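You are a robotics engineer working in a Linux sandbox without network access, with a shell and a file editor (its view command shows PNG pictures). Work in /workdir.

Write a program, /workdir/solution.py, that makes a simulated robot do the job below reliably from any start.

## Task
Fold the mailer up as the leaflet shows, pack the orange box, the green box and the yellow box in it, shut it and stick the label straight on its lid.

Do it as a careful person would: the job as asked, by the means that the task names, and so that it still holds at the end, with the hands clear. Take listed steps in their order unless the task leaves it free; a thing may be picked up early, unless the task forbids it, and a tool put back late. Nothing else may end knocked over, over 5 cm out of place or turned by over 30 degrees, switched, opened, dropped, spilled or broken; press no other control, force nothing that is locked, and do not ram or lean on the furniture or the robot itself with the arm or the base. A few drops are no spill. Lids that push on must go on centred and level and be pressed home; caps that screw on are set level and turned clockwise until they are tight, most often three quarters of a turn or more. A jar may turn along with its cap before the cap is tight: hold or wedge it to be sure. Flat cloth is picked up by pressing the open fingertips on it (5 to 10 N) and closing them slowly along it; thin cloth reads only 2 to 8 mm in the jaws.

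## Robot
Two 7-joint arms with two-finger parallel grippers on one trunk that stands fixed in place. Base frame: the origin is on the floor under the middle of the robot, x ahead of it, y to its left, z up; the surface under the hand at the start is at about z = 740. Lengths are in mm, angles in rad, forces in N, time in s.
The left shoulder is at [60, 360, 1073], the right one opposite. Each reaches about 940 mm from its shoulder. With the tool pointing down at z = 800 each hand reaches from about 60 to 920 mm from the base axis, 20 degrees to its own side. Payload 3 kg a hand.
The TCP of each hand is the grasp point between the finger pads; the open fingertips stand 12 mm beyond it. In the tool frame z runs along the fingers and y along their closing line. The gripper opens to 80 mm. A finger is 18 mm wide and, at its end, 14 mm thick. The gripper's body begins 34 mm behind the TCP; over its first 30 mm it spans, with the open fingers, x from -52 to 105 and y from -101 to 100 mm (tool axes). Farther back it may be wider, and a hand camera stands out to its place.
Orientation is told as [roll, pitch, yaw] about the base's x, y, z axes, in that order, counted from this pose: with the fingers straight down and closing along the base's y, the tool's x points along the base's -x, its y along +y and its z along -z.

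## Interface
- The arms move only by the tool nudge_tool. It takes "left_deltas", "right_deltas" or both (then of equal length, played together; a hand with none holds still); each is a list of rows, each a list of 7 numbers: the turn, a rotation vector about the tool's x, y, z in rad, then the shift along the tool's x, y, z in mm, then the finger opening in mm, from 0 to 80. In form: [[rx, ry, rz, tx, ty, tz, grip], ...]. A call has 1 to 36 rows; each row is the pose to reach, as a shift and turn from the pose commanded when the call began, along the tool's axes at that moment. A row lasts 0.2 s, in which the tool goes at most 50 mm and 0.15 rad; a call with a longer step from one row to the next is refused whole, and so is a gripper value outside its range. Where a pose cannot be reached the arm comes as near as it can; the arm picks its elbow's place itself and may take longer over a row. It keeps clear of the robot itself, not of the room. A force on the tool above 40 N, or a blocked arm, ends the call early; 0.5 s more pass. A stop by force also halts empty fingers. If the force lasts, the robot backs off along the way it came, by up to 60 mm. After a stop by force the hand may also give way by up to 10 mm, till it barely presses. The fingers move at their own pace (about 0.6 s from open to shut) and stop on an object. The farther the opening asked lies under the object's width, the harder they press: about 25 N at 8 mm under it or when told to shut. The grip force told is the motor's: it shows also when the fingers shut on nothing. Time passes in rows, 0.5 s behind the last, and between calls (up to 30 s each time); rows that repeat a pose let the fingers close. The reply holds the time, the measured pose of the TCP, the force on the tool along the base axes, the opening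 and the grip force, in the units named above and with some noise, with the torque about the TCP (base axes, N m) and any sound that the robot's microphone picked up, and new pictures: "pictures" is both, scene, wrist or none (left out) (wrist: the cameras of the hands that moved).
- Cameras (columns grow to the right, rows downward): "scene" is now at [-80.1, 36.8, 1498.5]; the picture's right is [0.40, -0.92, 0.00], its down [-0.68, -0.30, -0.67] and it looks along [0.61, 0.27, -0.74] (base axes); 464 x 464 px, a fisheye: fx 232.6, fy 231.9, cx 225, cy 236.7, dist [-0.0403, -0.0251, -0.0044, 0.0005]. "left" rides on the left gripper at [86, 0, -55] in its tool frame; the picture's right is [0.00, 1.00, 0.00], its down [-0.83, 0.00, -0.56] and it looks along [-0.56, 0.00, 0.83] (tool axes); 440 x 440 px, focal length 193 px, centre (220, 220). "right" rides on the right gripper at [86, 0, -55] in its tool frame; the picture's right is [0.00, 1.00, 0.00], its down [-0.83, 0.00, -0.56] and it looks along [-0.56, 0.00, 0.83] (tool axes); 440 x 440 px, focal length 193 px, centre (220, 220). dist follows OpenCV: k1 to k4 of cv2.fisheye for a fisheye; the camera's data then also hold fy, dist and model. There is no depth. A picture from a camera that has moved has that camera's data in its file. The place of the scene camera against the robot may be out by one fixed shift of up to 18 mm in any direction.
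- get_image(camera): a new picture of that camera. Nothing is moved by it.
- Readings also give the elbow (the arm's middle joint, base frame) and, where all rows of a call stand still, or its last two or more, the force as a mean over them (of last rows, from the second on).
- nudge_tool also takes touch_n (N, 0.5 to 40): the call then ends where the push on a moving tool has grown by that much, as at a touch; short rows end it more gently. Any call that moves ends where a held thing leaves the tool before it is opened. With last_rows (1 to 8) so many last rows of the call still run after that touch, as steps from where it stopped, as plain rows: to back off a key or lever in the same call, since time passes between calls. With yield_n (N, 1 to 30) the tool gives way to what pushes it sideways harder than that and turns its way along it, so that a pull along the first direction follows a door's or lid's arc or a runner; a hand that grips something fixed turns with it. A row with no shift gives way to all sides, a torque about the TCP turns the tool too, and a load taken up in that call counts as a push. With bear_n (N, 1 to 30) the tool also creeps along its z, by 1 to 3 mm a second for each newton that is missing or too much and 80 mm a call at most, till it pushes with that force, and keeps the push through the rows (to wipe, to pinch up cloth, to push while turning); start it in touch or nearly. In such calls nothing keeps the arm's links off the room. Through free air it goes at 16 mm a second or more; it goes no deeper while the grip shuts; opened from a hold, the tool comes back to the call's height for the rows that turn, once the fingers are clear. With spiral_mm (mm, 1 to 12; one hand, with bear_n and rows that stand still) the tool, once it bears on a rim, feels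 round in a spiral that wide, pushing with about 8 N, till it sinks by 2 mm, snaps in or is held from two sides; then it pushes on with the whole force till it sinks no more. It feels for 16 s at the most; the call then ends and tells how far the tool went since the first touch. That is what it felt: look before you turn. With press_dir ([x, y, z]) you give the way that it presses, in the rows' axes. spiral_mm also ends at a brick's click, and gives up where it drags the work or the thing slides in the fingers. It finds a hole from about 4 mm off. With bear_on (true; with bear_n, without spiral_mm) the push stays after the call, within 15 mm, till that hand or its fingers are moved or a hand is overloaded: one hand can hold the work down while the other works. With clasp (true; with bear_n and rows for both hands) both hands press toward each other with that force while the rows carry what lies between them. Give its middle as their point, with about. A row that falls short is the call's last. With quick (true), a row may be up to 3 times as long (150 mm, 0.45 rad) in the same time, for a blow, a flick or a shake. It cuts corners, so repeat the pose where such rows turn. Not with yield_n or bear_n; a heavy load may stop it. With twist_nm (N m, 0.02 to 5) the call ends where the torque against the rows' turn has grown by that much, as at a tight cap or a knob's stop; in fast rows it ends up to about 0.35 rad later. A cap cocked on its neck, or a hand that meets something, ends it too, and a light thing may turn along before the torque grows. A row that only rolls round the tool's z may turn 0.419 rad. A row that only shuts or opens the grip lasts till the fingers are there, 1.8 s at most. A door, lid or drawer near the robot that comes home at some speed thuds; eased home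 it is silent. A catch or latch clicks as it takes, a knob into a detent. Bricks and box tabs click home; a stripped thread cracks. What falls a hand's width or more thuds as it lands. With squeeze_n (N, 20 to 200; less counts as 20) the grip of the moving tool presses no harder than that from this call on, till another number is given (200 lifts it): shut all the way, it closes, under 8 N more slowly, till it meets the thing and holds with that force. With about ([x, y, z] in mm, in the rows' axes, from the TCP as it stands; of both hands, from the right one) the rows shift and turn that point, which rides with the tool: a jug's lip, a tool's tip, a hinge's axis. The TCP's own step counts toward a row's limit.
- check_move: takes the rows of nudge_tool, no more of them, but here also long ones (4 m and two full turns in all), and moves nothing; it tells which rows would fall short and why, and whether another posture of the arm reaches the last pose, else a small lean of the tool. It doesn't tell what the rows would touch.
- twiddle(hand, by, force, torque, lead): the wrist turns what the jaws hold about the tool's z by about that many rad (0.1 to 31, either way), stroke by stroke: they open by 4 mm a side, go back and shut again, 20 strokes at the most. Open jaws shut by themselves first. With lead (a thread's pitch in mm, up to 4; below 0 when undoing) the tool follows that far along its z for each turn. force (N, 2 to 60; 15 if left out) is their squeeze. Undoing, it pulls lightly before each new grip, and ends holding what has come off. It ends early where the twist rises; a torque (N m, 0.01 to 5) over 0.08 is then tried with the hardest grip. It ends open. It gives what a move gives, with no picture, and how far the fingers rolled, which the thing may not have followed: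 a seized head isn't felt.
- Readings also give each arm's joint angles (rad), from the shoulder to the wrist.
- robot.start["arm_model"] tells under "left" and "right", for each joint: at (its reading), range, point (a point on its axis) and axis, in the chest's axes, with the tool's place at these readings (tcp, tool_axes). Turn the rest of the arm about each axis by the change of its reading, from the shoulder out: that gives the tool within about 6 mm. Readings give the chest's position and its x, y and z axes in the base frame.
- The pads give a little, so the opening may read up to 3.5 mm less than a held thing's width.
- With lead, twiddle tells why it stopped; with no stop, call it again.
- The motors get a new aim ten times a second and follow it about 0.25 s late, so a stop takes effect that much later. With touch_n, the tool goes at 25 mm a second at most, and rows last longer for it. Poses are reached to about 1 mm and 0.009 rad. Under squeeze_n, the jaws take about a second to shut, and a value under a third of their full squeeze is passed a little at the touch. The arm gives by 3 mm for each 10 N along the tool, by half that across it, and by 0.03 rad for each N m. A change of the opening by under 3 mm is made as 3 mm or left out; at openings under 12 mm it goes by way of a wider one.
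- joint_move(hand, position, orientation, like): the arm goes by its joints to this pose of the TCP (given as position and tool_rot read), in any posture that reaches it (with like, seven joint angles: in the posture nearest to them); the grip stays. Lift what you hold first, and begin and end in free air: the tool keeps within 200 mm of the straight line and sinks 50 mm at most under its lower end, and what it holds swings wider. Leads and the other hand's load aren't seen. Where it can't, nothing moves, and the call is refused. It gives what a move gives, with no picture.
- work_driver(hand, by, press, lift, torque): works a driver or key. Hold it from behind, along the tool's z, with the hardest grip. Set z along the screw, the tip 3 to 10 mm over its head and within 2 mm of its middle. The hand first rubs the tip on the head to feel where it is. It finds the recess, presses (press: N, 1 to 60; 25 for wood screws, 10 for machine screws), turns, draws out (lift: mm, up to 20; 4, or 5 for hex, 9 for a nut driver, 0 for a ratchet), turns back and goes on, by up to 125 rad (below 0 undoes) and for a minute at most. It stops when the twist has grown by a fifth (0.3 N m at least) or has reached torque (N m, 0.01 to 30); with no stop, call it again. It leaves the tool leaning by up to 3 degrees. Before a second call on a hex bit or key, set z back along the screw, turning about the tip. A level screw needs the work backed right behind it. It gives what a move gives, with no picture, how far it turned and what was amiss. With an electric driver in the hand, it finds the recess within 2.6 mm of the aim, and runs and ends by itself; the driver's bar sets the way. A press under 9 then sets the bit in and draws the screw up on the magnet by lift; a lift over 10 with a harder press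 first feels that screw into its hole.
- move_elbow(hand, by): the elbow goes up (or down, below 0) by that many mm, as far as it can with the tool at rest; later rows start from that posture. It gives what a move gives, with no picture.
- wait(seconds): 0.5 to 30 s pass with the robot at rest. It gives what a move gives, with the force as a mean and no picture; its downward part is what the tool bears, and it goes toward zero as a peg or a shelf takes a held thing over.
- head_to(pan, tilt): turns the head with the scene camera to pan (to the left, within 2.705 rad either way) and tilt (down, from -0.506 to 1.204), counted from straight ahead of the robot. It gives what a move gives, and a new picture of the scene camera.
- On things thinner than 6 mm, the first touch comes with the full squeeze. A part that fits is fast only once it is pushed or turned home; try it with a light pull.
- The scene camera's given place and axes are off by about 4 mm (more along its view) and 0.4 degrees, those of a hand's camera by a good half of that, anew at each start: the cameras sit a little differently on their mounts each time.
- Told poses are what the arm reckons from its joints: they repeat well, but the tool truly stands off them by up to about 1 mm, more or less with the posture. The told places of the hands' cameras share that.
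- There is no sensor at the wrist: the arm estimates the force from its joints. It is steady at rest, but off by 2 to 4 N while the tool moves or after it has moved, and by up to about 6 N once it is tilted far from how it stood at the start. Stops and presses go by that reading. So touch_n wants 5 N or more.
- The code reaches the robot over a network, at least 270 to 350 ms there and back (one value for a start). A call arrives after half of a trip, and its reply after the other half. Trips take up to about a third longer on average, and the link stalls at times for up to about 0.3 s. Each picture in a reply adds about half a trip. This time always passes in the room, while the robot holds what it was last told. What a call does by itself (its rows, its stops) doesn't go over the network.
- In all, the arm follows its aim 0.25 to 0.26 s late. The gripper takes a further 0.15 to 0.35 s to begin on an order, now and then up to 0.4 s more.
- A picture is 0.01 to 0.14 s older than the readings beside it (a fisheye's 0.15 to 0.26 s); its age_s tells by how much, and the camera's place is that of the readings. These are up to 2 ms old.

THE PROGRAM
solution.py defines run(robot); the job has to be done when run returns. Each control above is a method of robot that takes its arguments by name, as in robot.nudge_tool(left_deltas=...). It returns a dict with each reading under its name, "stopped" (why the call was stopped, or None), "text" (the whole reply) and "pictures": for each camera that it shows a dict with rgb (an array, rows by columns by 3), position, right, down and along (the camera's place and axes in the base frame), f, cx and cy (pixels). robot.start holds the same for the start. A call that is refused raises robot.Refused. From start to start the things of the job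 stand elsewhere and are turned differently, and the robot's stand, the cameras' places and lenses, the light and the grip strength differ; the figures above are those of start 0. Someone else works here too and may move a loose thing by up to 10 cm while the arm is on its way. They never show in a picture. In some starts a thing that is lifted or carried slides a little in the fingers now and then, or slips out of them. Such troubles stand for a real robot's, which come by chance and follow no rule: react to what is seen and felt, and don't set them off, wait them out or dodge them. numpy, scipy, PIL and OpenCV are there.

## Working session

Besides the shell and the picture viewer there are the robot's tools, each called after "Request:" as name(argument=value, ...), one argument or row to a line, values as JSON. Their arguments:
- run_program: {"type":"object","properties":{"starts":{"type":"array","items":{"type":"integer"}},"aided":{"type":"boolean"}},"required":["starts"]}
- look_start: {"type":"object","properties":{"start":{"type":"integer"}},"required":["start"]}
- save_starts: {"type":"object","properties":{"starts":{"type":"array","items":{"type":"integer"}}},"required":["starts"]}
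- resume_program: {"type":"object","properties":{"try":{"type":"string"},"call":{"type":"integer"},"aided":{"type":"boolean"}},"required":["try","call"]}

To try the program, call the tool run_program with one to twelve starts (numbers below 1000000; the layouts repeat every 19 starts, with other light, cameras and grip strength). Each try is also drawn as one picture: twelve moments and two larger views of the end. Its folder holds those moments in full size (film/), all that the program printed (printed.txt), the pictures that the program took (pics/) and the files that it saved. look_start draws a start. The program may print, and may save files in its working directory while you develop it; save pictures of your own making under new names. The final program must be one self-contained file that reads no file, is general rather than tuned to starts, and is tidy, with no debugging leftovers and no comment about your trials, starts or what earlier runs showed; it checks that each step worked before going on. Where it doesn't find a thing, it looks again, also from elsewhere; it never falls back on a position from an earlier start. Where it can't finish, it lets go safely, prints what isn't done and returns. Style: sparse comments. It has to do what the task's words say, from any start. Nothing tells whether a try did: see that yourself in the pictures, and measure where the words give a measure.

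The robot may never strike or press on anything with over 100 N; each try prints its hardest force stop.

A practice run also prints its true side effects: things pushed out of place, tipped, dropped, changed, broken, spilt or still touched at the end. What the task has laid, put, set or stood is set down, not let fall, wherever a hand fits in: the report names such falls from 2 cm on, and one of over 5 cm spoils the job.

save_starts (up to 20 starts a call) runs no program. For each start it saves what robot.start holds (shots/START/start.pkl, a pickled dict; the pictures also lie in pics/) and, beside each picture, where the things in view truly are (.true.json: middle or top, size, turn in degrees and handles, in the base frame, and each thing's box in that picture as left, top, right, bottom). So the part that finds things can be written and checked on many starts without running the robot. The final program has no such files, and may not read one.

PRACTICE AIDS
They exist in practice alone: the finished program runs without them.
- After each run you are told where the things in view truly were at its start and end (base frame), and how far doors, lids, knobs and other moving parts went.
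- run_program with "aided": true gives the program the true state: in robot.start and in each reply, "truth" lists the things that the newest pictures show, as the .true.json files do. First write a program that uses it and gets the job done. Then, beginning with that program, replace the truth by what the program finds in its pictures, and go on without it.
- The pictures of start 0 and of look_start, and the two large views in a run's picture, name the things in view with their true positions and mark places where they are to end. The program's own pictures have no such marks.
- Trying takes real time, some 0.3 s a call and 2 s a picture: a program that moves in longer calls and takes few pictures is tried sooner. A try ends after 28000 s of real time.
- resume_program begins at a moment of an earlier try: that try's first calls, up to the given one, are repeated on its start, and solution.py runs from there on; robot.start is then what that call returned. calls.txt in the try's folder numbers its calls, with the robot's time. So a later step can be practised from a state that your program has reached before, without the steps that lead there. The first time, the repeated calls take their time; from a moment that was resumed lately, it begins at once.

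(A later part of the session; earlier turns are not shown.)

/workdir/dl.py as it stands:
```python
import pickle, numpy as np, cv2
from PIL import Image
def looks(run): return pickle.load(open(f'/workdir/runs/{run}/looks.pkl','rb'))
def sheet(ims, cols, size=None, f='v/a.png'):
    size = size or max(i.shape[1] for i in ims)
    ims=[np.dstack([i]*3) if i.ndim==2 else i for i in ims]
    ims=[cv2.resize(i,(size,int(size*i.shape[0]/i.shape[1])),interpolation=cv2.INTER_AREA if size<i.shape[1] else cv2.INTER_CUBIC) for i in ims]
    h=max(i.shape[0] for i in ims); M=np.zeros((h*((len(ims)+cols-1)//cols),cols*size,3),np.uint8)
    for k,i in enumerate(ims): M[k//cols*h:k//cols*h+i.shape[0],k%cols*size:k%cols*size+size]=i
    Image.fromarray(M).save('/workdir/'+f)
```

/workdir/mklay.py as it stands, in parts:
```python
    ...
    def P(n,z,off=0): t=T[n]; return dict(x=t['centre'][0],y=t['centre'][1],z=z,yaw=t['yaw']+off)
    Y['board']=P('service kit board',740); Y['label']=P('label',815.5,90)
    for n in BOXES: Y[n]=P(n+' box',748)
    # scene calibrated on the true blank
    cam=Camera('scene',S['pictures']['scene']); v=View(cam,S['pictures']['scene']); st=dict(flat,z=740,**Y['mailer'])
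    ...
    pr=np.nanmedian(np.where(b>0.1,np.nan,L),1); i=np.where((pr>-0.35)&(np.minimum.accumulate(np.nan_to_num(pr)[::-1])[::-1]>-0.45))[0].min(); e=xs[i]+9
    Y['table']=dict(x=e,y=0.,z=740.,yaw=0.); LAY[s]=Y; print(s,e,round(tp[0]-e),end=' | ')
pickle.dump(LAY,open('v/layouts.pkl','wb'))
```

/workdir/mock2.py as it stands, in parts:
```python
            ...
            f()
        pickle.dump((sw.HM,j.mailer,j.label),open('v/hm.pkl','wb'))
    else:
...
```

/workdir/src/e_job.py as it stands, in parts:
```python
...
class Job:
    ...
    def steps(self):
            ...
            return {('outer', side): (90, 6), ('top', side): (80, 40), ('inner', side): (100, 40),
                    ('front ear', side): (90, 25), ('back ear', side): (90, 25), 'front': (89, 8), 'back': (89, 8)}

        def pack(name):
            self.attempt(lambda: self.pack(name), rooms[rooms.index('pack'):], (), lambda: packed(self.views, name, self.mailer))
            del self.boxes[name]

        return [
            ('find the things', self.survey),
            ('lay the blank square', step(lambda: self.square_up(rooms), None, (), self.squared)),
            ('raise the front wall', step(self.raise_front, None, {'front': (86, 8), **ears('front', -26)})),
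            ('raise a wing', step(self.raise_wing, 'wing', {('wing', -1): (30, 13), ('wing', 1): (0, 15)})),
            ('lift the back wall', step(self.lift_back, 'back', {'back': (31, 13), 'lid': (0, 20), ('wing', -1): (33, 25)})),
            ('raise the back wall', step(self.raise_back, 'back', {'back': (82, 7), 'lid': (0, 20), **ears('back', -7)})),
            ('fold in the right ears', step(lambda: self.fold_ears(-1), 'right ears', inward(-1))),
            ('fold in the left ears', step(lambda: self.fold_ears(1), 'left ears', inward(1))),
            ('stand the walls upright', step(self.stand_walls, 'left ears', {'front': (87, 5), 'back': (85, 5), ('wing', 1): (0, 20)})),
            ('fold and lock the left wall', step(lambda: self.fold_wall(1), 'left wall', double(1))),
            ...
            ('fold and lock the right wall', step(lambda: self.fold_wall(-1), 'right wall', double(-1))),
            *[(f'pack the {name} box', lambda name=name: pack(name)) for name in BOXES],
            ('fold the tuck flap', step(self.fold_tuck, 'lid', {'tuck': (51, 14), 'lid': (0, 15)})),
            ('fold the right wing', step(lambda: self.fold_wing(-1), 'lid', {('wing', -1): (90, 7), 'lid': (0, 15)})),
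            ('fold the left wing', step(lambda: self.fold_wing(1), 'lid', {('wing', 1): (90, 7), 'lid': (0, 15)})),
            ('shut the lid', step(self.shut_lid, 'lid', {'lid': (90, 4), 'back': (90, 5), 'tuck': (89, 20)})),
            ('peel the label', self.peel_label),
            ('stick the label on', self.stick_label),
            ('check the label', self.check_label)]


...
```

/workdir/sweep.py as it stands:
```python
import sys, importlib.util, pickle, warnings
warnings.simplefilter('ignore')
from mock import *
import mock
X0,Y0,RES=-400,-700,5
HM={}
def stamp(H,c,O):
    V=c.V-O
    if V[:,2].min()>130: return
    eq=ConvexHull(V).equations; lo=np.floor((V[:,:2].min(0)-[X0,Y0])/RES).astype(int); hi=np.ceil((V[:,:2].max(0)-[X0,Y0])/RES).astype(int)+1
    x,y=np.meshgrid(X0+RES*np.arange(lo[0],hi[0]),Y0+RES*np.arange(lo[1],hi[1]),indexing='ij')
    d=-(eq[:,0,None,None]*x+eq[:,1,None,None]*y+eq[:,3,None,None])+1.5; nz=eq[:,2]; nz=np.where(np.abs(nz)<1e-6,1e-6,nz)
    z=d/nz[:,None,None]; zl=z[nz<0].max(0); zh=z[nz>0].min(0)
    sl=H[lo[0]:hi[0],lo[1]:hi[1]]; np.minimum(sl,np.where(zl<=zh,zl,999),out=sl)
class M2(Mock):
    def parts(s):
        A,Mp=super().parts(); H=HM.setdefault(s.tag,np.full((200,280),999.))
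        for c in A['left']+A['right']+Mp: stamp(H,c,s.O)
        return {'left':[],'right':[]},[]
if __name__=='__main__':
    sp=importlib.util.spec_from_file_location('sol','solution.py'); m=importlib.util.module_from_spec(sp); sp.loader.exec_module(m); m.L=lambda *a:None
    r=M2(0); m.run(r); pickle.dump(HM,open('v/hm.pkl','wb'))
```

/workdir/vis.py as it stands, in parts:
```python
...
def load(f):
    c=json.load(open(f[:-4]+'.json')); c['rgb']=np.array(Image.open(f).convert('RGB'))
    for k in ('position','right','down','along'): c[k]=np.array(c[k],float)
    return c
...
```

```bash
cd /workdir && python3 - <<'E'
s=open('mklay.py').read()
i=s.index("    # scene cal"); j=s.index("    Y['table']")
s=s[:i]+"    e=[400,350,350,300,350,300,350,400,400,250,400,400,250,400,350,400,350,300,300][s]*1.\n"+s[j:]
s=s.replace("Y['board']=P('service kit board',740); ","Y['board']=P('service kit board',740) if 'service kit board' in T else P('green box',740,4); ")
open('mklay.py','w').write(s)
E
python3 mklay.py && time python3 mock2.py sweep && cat > t_e.py <<'E'
import pickle,numpy as np,cv2
from dl import sheet
HM,M,Lb=pickle.load(open('v/hm.pkl','rb')); ims=[]
for k,H in HM.items():
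    if k in ('find the things','check the label','lay the blank square') or 'pack' in k: continue
    im=np.full(H.shape+(3,),255,np.uint8); im[H<78]=(200,200,255); im[H<27]=(255,180,80); im[H<11]=(200,0,0)
    im=im[30:170,55:225] if 'peel' not in k else im[30:170,110:280]
    im=cv2.resize(im[::-1,::-1],None,fx=3,fy=3,interpolation=cv2.INTER_NEAREST)
    for y in range(-400,401,100):
        u=int((425-y)*.6); cv2.line(im,(u,0),(u,420),(120,120,120)); cv2.putText(im,str(y),(u-14,410),0,.4,(0,0,0))
    for x in range(-200,401,100):
        v=int((450-x)*.6); cv2.line(im,(0,v),(510,v),(120,120,120)); cv2.putText(im,str(x),(0,v-2),0,.4,(0,0,0))
    cv2.putText(im,k,(120,16),0,.6,(0,0,0)); ims.append(im)
sheet(ims,4,470); print(M['x'],M['y'],Lb)
E
python3 t_e.py
```

```text
0 400.0 123 | 1 350.0 133 | 2 350.0 105 | 3 300.0 115 | 4 350.0 168 | 5 300.0 154 | 6 350.0 173 | 7 400.0 171 | 8 400.0 118 | 9 250.0 129 | 10 400.0 150 | 11 400.0 169 | 12 250.0 133 | 13 400.0 148 | 14 350.0 157 | 15 400.0 175 | 16 350.0 116 | 17 300.0 144 | 18 300.0 158 | 3 find the things IK right err0 margin0.13 j7
12 raise the front wall IK left err0 margin0.08 j4Traceback (most recent call last):
  File "/workdir/mock2.py", line 45, in <module>
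    f()
    ~^^
  File "<string>", line 1182, in <lambda>
  File "<string>", line 1165, in attempt
  File "<string>", line 818, in raise_front
  File "<string>", line 631, in fly
  File "<string>", line 624, in both
  File "<string>", line 544, in move
  File "/workdir/mock2.py", line 17, in nt
    r.count+=1; rep=nudge(**k); rep['text']='click'
                    ~~~~~^^^^^
  File "/workdir/mock.py", line 36, in nudge_tool
    A,Mp=s.parts(); F=[]
         ~~~~~~~^^
  File "/workdir/sweep.py", line 18, in parts
    for c in A['left']+A['right']+Mp: stamp(H,c,s.O)
                                      ~~~~~^^^^^^^^^
  File "/workdir/sweep.py", line 14, in stamp
    sl=H[lo[0]:hi[0],lo[1]:hi[1]]; np.minimum(sl,np.where(zl<=zh,zl,999),out=sl)
                                   ~~~~~~~~~~^^^^^^^^^^^^^^^^^^^^^^^^^^^^^^^^^^^
ValueError: operands could not be broadcast together with shapes (0,36) (57,36) (0,36) 

real	0m8.348s
user	0m7.956s
sys	0m0.159s
python3.13: can't open file '/workdir/t_e.py': [Errno 2] No such file or directory
```

View /workdir/v/a.png

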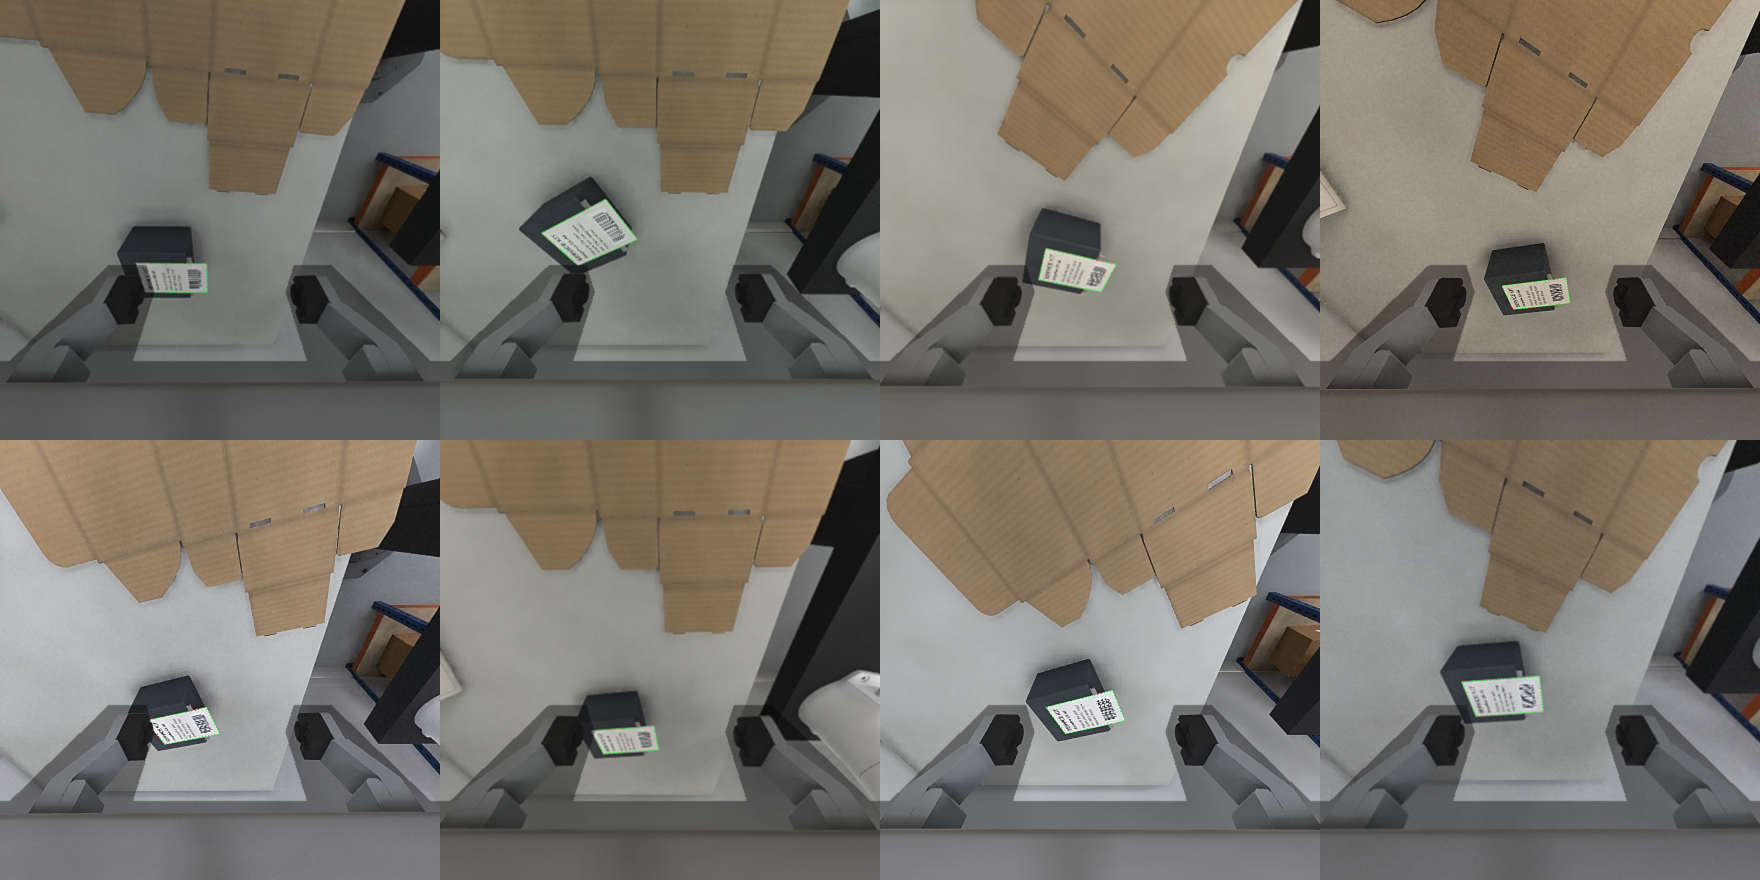

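```bash
cd /workdir && wc -l src/*.py && sed -i "s/    if V\[:,2\].min()>130: return/    if V[:,2].min()>130 or V[:,0].min()<-390 or abs(V[:,1]).max()>690: return/" sweep.py && cat > t_e.py <<'E'
import pickle,numpy as np,cv2
from dl import sheet
HM,M,Lb=pickle.load(open('v/hm.pkl','rb')); ims=[]
for k,H in HM.items():
    if k in ('find the things','check the label','lay the blank square') or 'pack' in k: continue
    im=np.full(H.shape+(3,),255,np.uint8); im[H<78]=(200,200,255); im[H<27]=(255,180,80); im[H<11]=(200,0,0)
    im=im[30:170,55:225] if 'peel' not in k else im[30:170,110:280]
    im=cv2.resize(im[::-1,::-1],None,fx=3,fy=3,interpolation=cv2.INTER_NEAREST)
    for y in range(-400,401,100):
        u=int((425-y)*.6); cv2.line(im,(u,0),(u,420),(120,120,120)); cv2.putText(im,str(y),(u-14,410),0,.4,(0,0,0))
    for x in range(-200,401,100):
        v=int((450-x)*.6); cv2.line(im,(0,v),(510,v),(120,120,120)); cv2.putText(im,str(x),(0,v-2),0,.4,(0,0,0))
    cv2.putText(im,k,(120,16),0,.6,(0,0,0)); ims.append(im)
sheet(ims,4,470); print(M['x'],M['y'],Lb)
E
time python3 mock2.py sweep && python3 t_e.py
```

```text
  115 src/a_geom.py
  198 src/b_pics.py
  133 src/c_find.py
  117 src/d_arms.py
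  668 src/e_job.py
 1231 total
3 find the things IK right err0 margin0.13 j7
12 raise the front wall IK left err0 margin0.08 j4
500.0 30.0 {'x': 661.0, 'y': 444.0, 'z': 815.5, 'yaw': 0.0}
real	1m49.615s
user	1m45.222s
sys	0m0.651s
```

```bash
cd /workdir && ls && wc -l src/*.py
```

```text
dl.py
exp.py
exp_a.py
exp_b.py
feas.py
feas2.py
kin.py
last.sh
lay.py
lg.sh
lib0.py
looks.pkl
lv.sh
mk.sh
mklay.py
mock.py
mock2.py
mont.py
ovl.py
pics
runs
sdf.py
shots
solution.py
src
st.py
start0
summ.py
summ2.py
sweep.py
t.sh
t1.py
t2.py
t_a.py
t_b.py
t_c.py
t_d.py
t_e.py
tv.py
v
vis.py
  115 src/a_geom.py
  198 src/b_pics.py
  133 src/c_find.py
  117 src/d_arms.py
  668 src/e_job.py
 1231 total
```

View /workdir/v/a.png

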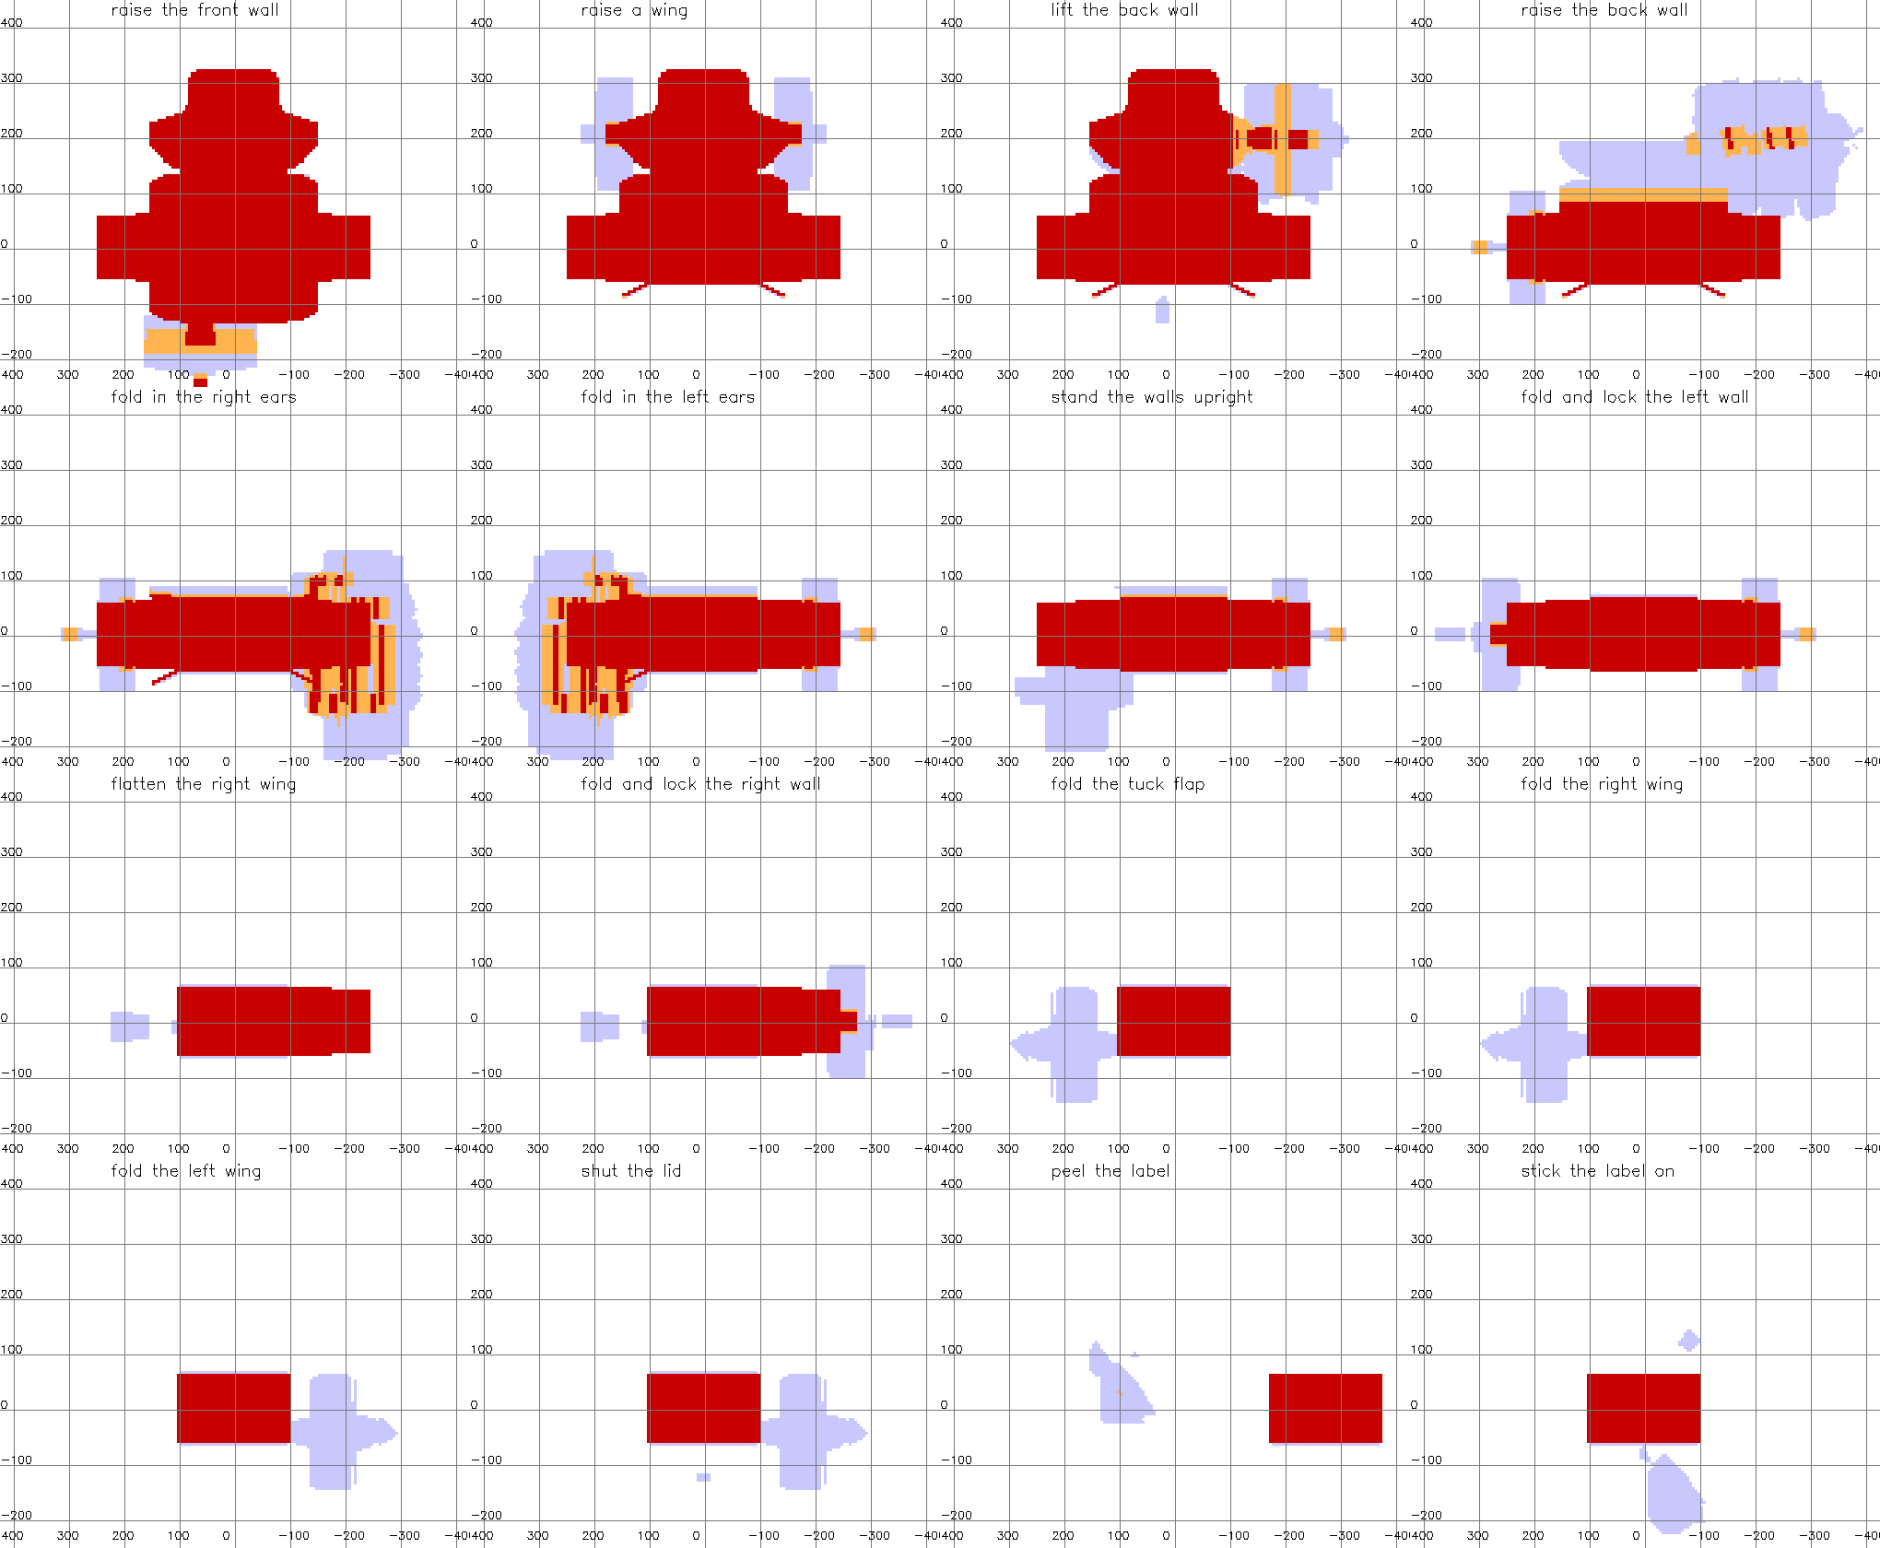

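```bash
cd /workdir && cat src/a_geom.py src/b_pics.py
```

```text
"""Fold a mailer, pack three boxes in it, shut it and stick the label on its lid.

Lengths are in mm and angles in degrees. The mailer's own frame has its origin on the
table under the middle of the floor panel, x toward the lid and y to the left.
A side is 1 for left and -1 for right.
"""
import cv2
import numpy as np
from scipy.spatial.transform import Rotation

TABLE = 740.0
UP = np.array([0.0, 0.0, 1.0])
HANDS = {1: 'left', -1: 'right'}
DOWN = np.diag([-1.0, 1.0, -1.0])


class Trouble(Exception):
    """A step did not go as it should."""


def sin(angle):
    return np.sin(np.radians(angle))


def cos(angle):
    return np.cos(np.radians(angle))


def heading(angle):
    return np.array([cos(angle), sin(angle), 0.0])


def turn(axis, angle):
    x, y, z = axis
    cross = np.array([[0, -z, y], [z, 0, -x], [-y, x, 0]])
    return np.eye(3) + sin(angle) * cross + (1 - cos(angle)) * cross @ cross


def place(points, pose):
    """Points of a thing's own frame in the base frame."""
    return np.asarray(points, float) @ turn(UP, pose['yaw']).T + [pose['x'], pose['y'], pose['z']]


def local(points, pose):
    return (np.asarray(points, float) - [pose['x'], pose['y'], pose['z']]) @ turn(UP, pose['yaw'])


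def block(xs, ys, zs):
    return np.array([(x, y, z) for x in xs for y in ys for z in zs], float)


def patch(x0, x1, y0, y1, z=0.0, gap=10):
    """A level rectangle as evenly spread points."""
    xs, ys = (np.linspace(a, b, int((b - a) / gap) + 2) for a, b in ((x0, x1), (y0, y1)))
    return block(xs, ys, [z])


def ring(half_x, half_y, z=0.0, gap=10):
    points = patch(-half_x, half_x, -half_y, half_y, z, gap)
    return points[np.isclose(abs(points[:, :2]), [half_x, half_y]).any(1)]


# ---- The mailer ----

def mirrored(half):
    return half + [(x, -y) for x, y in half[::-1]]


def die_cut():
    """Each panel of the flat blank: its parent, a point and the axis of its crease, and its outline."""
    ear = [(63.5, 95), (132.3, 95), (130.3, 126), (117, 151.7), (66, 151.7), (63.5, 148)]
    wing = [(137, 87.5), (142, 105), (154, 123), (170, 138), (187, 150), (225, 150), (247, 87.5)]
    panels = {
        'floor': (None, None, None, mirrored([(-61.5, 98.5), (61.5, 98.5)])),
        'front': ('floor', (-61.5, 0), (0, 1), mirrored([(-134.5, 95), (-61.5, 95)])),
        'back': ('floor', (61.5, 0), (0, -1), mirrored([(61.5, 95), (134.5, 95)])),
        'lid': ('back', (134.5, 0), (0, -1), mirrored([(134.5, 87.5), (254, 87.5)])),
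        'tuck': ('lid', (254, 0), (0, -1), mirrored([(254, 81.5), (302, 81.5), (315, 76), (320, 64)]))}
    for side in HANDS:
        for name, parent, outline in (
                ('front ear', 'front', [(-x, y) for x, y in ear]),
                ('back ear', 'back', ear),
                ('wing', 'lid', wing),
                ('outer', 'floor', [(-62.3, 98.5), (62.3, 98.5), (62.3, 171.4), (-62.3, 171.4)]),
                ('top', ('outer', side), [(-58.5, 171.4), (58.5, 171.4), (58.5, 178.2), (-58.5, 178.2)]),
                ('inner', ('top', side), [(-58.3, 178.2), (58.3, 178.2), (55, 248), (-55, 248)])):
            outline = [(x, side * y) for x, y in outline]
            panels[name, side] = (parent, (0, outline[0][1]), (side, 0), outline)
    return panels


PANELS = die_cut()
SLABS = {name: np.array([(x, y, z) for z in (0, 3) for x, y in panel[3]]) for name, panel in PANELS.items()}


def mailer_bodies(state):
    """The corners of each panel, for a state that holds the pose and the angle of each crease."""
    frames = {'floor': (turn(UP, state['yaw']), place((0, 0, 0), state))}
    for name, (parent, point, axis, _) in PANELS.items():
        if parent:
            axes, origin = frames[parent]
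            hinge, fold = np.array([*point, 1.5]), turn((*axis, 0), state[name])
            frames[name] = axes @ fold, origin + axes @ (hinge - fold @ hinge)
    return [SLABS[name] @ axes.T + origin for name, (axes, origin) in frames.items()]


def surface(bodies, gap=12):
    """Points spread over slabs."""
    points = []
    for body in bodies:
        face = body[len(body) // 2:]
        for a, b in zip(face, np.roll(face, 1, 0)):
            for rim in np.linspace(a, b, int(np.linalg.norm(a - b) / gap) + 1, endpoint=False):
                points += [rim, (rim + face.mean(0)) / 2]
    return np.array(points)


# ---- Pictures ----

# Ranges of hue and strength in the plane of log(red / green) and log(blue / green).
COLOURS = {'brown': (-80, -30, 0.17, 1.2), 'blue': (105, 160, 0.25, 9), 'orange': (-60, -15, 0.7, 9),
           'yellow': (-100, -70, 0.6, 9), 'green': (-180, -125, 0.4, 9)}


class Camera:
    """What is learnt about a camera: its white, and how far it sits off its told place."""

    def __init__(self, name, picture):
        self.name = name
        rgb = cv2.blur(picture['rgb'], (3, 3)).reshape(-1, 3) + 1.0
        rgb = rgb[(rgb[:, 1] > 80) & (rgb.max(1) < 252)]
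        counts, edges, _ = np.histogram2d(*np.log(rgb[:, ::2] / rgb[:, 1:2]).T, 60, [(-0.3, 0.3)] * 2)
        peak = np.unravel_index(cv2.GaussianBlur(counts, (0, 0), 1.5).argmax(), counts.shape)
        red, blue = np.exp(edges[list(peak)] + 0.005)
        self.white, self.grey = np.float32([red, 1, blue]), np.float32(np.median(rgb[:, 1]))
        self.fix = np.zeros(7)  # shift, turn, and by how many pixels things look too fat


class View:
    def __init__(self, camera, picture, opening=None):
        self.camera, self.picture = camera, picture
        self.centre = np.array(picture['position'], float)
        self.axes = np.array([picture[key] for key in ('right', 'down', 'along')], float)
        self.rgb = (picture['rgb'] / camera.white).astype(np.float32) + 1
        smooth = cv2.GaussianBlur(self.rgb, (0, 0), 0.7)
        red, blue = np.log(smooth[..., ::2] / smooth[..., 1:2]).transpose(2, 0, 1)
        self.hue, self.strength = np.degrees(np.arctan2(blue, red)), np.hypot(red, blue) * (smooth.max(2) > 25)
        self.maps = {name: self.tinted(*limits) for name, limits in COLOURS.items()}
        self.maps['warm'] = np.clip((self.rgb[..., 0] - self.rgb[..., 2]) / (self.rgb[..., 0] + 10), -0.05, 0.4) / 0.35
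        self.maps['light'] = np.log(self.rgb.mean(2) / camera.grey)
        self.maps['dark'] = np.float32((self.maps['light'] < -0.6) & (self.strength < 0.35))
        self.clear = np.ones(self.hue.shape, np.float32)
        if opening is not None:
            self.hide_hand(opening)

    def tinted(self, first, last, weakest, strongest):
        return np.float32((self.hue > first) & (self.hue < last) & (self.strength > weakest) & (self.strength < strongest))

    def hide_hand(self, opening):
        axes = np.array([(0, 1, 0), (-0.828, 0, -0.561), (-0.561, 0, 0.828)])
        parts = [block((-19, 19), (-150, 150), (-31, -32))]
        for inner in (opening / 2 - 2, -opening / 2 + 2):
            outer = inner + np.sign(inner or 1) * np.array([19, 32])
            parts.append(np.vstack([block((-11, 11), (inner, outer[0]), [14]), block((-12, 12), (inner, outer[1]), [-32])]))
        for part in parts:
            seen = (part - (86, 0, -55)) @ axes.T
            paint(self.clear, seen[:, :2] / seen[:, 2:] * self.picture['f'] + (self.picture['cx'], self.picture['cy']), 0)
        self.clear[-50:] = 0

    def project(self, points):
        picture, fix = self.picture, self.camera.fix
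        seen = (points - self.centre) @ self.axes.T - fix[:3]
        x, y, z = np.moveaxis(seen - np.cross(np.radians(fix[3:6]), seen), -1, 0)
        if picture.get('model') == 'fisheye':
            radius = np.hypot(x, y) + 1e-9
            angle = np.arctan2(radius, z)
            scale = angle * np.polyval([*picture['dist'][::-1], 1], angle ** 2) / radius
        else:
            scale = 1 / np.maximum(z, 10)
        return np.stack([picture['cx'] + picture['f'] * x * scale,
                         picture['cy'] + picture.get('fy', picture['f']) * y * scale], -1)

    def cover(self, bodies):
        """The mask of convex bodies."""
        mask = np.zeros(self.clear.shape, np.float32)
        for pixels in np.split(self.project(np.vstack(bodies)), np.cumsum([len(b) for b in bodies[:-1]], dtype=int)):
            paint(mask, pixels, 1)
        return mask


def paint(image, pixels, value):
    hull = cv2.convexHull(np.int32(np.round((pixels - 0.5) * 16)))
    cv2.fillConvexPoly(image, hull, value, shift=4)


def sample(image, pixels):
    grid = np.float32(pixels - 0.5).reshape(len(pixels), -1, 2)
    return cv2.remap(image, grid, None, cv2.INTER_LINEAR).reshape(pixels.shape[:-1])


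def from_above(views, key, grid):
    """The mean of one map over the views, at a grid of points."""
    total, count = 0, 0
    for view in views:
        pixels = view.project(grid)
        clear = sample(view.clear, pixels)
        total, count = total + clear * sample(view.maps[key], pixels), count + clear
    return np.float32(total / np.maximum(count, 0.9))


def match(views, pattern, centre, span, yaws, cell):
    """Where a pattern of (map, weight, points) fits best on the table: the pose and its score."""
    reach = int(max(np.hypot(*points[:, :2].T).max() for _, _, points in pattern) / cell) + 2
    xs, ys = (middle + cell * np.arange(-(half // cell) - reach, half // cell + reach + 1)
              for middle, half in zip(centre, span))
    layers = []
    for key, weight, points in pattern:
        for z in np.unique(points[:, 2]):
            seen = from_above(views, key, np.stack(np.meshgrid(xs, ys, TABLE + z, indexing='ij'), -1)[:, :, 0])
            layers.append((seen, weight / len(points), points[points[:, 2] == z]))
    best = None, -np.inf
    for yaw in yaws:
        scores = 0
        for seen, weight, points in layers:
            kernel = np.zeros((2 * reach + 1,) * 2, np.float32)
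            np.add.at(kernel, tuple(np.round(points @ turn(UP, -yaw) / cell + reach).astype(int).T[:2]), weight)
            scores = scores + cv2.matchTemplate(seen, kernel, cv2.TM_CCORR)
        i, j = np.unravel_index(scores.argmax(), scores.shape)
        if scores[i, j] > best[1]:
            best = dict(x=xs[i + reach], y=ys[j + reach], z=TABLE, yaw=float(yaw)), scores[i, j]
    return best


def contour(view, bodies):
    """Points along the silhouette, as mixes of the bodies' corners, and their outward normals."""
    pixels = view.project(np.vstack(bodies))
    mixes, normals, first = [], [], 0
    for body in bodies:
        hull = first + cv2.convexHull(np.float32(pixels[first:first + len(body)]), returnPoints=False).ravel()
        first += len(body)
        for i, j in zip(hull, np.roll(hull, -1)):
            along = pixels[j] - pixels[i]
            length = np.linalg.norm(along)
            count = min(int(length / 3), 100)
            for share in (np.arange(count) + 0.5) / max(count, 1):
                mix = np.zeros(len(pixels))
                mix[i], mix[j] = 1 - share, share
                mixes.append(mix)
                normals.append((along[1] / length, -along[0] / length))
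    return np.reshape(mixes, (-1, len(pixels))), np.reshape(normals, (-1, 2))


def edges(view, key, bodies, reach):
    """Where one map falls off near the silhouette: the mixes, the normals and the pixels found."""
    mixes, normals = contour(view, bodies)
    if not len(mixes):
        return mixes, normals, normals
    pixels = view.project(mixes @ np.vstack(bodies))
    steps = np.arange(-reach - 1.5, reach + 1.6, 0.5)
    probes = pixels[:, None] + steps[:, None] * normals[:, None]
    profile = sample(cv2.GaussianBlur(view.maps[key], (0, 0), 0.8), probes)
    fall = profile[:, :-4] - profile[:, 4:]
    peak = (fall * (1 - 0.3 * (steps[2:-2] / reach) ** 2))[:, 1:-1].argmax(1) + 1
    before, top, after = (fall[np.arange(len(fall)), peak + i] for i in (-1, 0, 1))
    offset = steps[peak + 2] + 0.25 * np.clip((before - after) / np.minimum(before + after - 2 * top, -1e-6), -2, 2)
    good = (top > 0.3) & (sample(view.clear, probes).min(1) > 0.99)
    good &= sample(view.cover(bodies), probes[:, steps > 1.9]).max(1) < 0.5
    return mixes[good], normals[good], (pixels + offset[:, None] * normals)[good]


def fit(views, key, shape, state, doubts, reaches=(8, 5, 3, 2, 2), calibrate=False):
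    """Fits the silhouette of shape(state) to the views; doubts gives the free values and their spreads."""
    cameras = list({view.camera: None for view in views}) if calibrate else []
    names, state = list(doubts), dict(state)
    values = np.concatenate([[state[name] for name in names]] + [camera.fix for camera in cameras])
    prior, spread = values.copy(), list(doubts.values())
    for camera in cameras:
        spread += [10, 10, 10, 0.4, 0.4, 0.4, 0.5] if camera.name == 'scene' else [2, 2, 2.5, 0.25, 0.25, 0.25, 0.5]
    spread = np.array(spread, float)

    def adopt(values):
        state.update(zip(names, values))
        for camera, fix in zip(cameras, np.reshape(values[len(names):], (-1, 7))):
            camera.fix = fix.copy()
        return shape(state)

    def misses(values):
        corners = np.vstack(adopt(values))
        return np.concatenate([((view.project(mixes @ corners) - found) * normals).sum(1) + view.camera.fix[6]
                               for view, (mixes, normals, found) in zip(views, seen)])

    for reach in reaches:
        seen = [edges(view, key, adopt(values), reach) for view in views]
        miss = misses(values)
        slopes = np.array([(misses(values + step) - miss) * 100 for step in np.diag(spread / 100)]).T
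        move = np.zeros(len(values))
        for _ in range(4):
            weights = 0.5 / (1 + ((miss + slopes @ move) / (0.3 * reach)) ** 2) ** 2
            weighted = slopes.T * weights
            move = -np.linalg.solve(weighted @ slopes + np.eye(len(values)), weighted @ miss + (values - prior) / spread)
        values = values + move * spread
    adopt(values)
    return state


def overlap(views, key, bodies):
    """How well the bodies and the colour near them cover each other, from 0 to 1."""
    both = either = 0
    for view in views:
        mask = view.cover(bodies)
        colour = view.maps[key] * view.clear * cv2.dilate(mask, np.ones((25, 25), np.uint8))
        both, either = both + (mask * colour).sum(), either + np.maximum(mask * view.clear, colour).sum()
    return both / max(either, 1)
```

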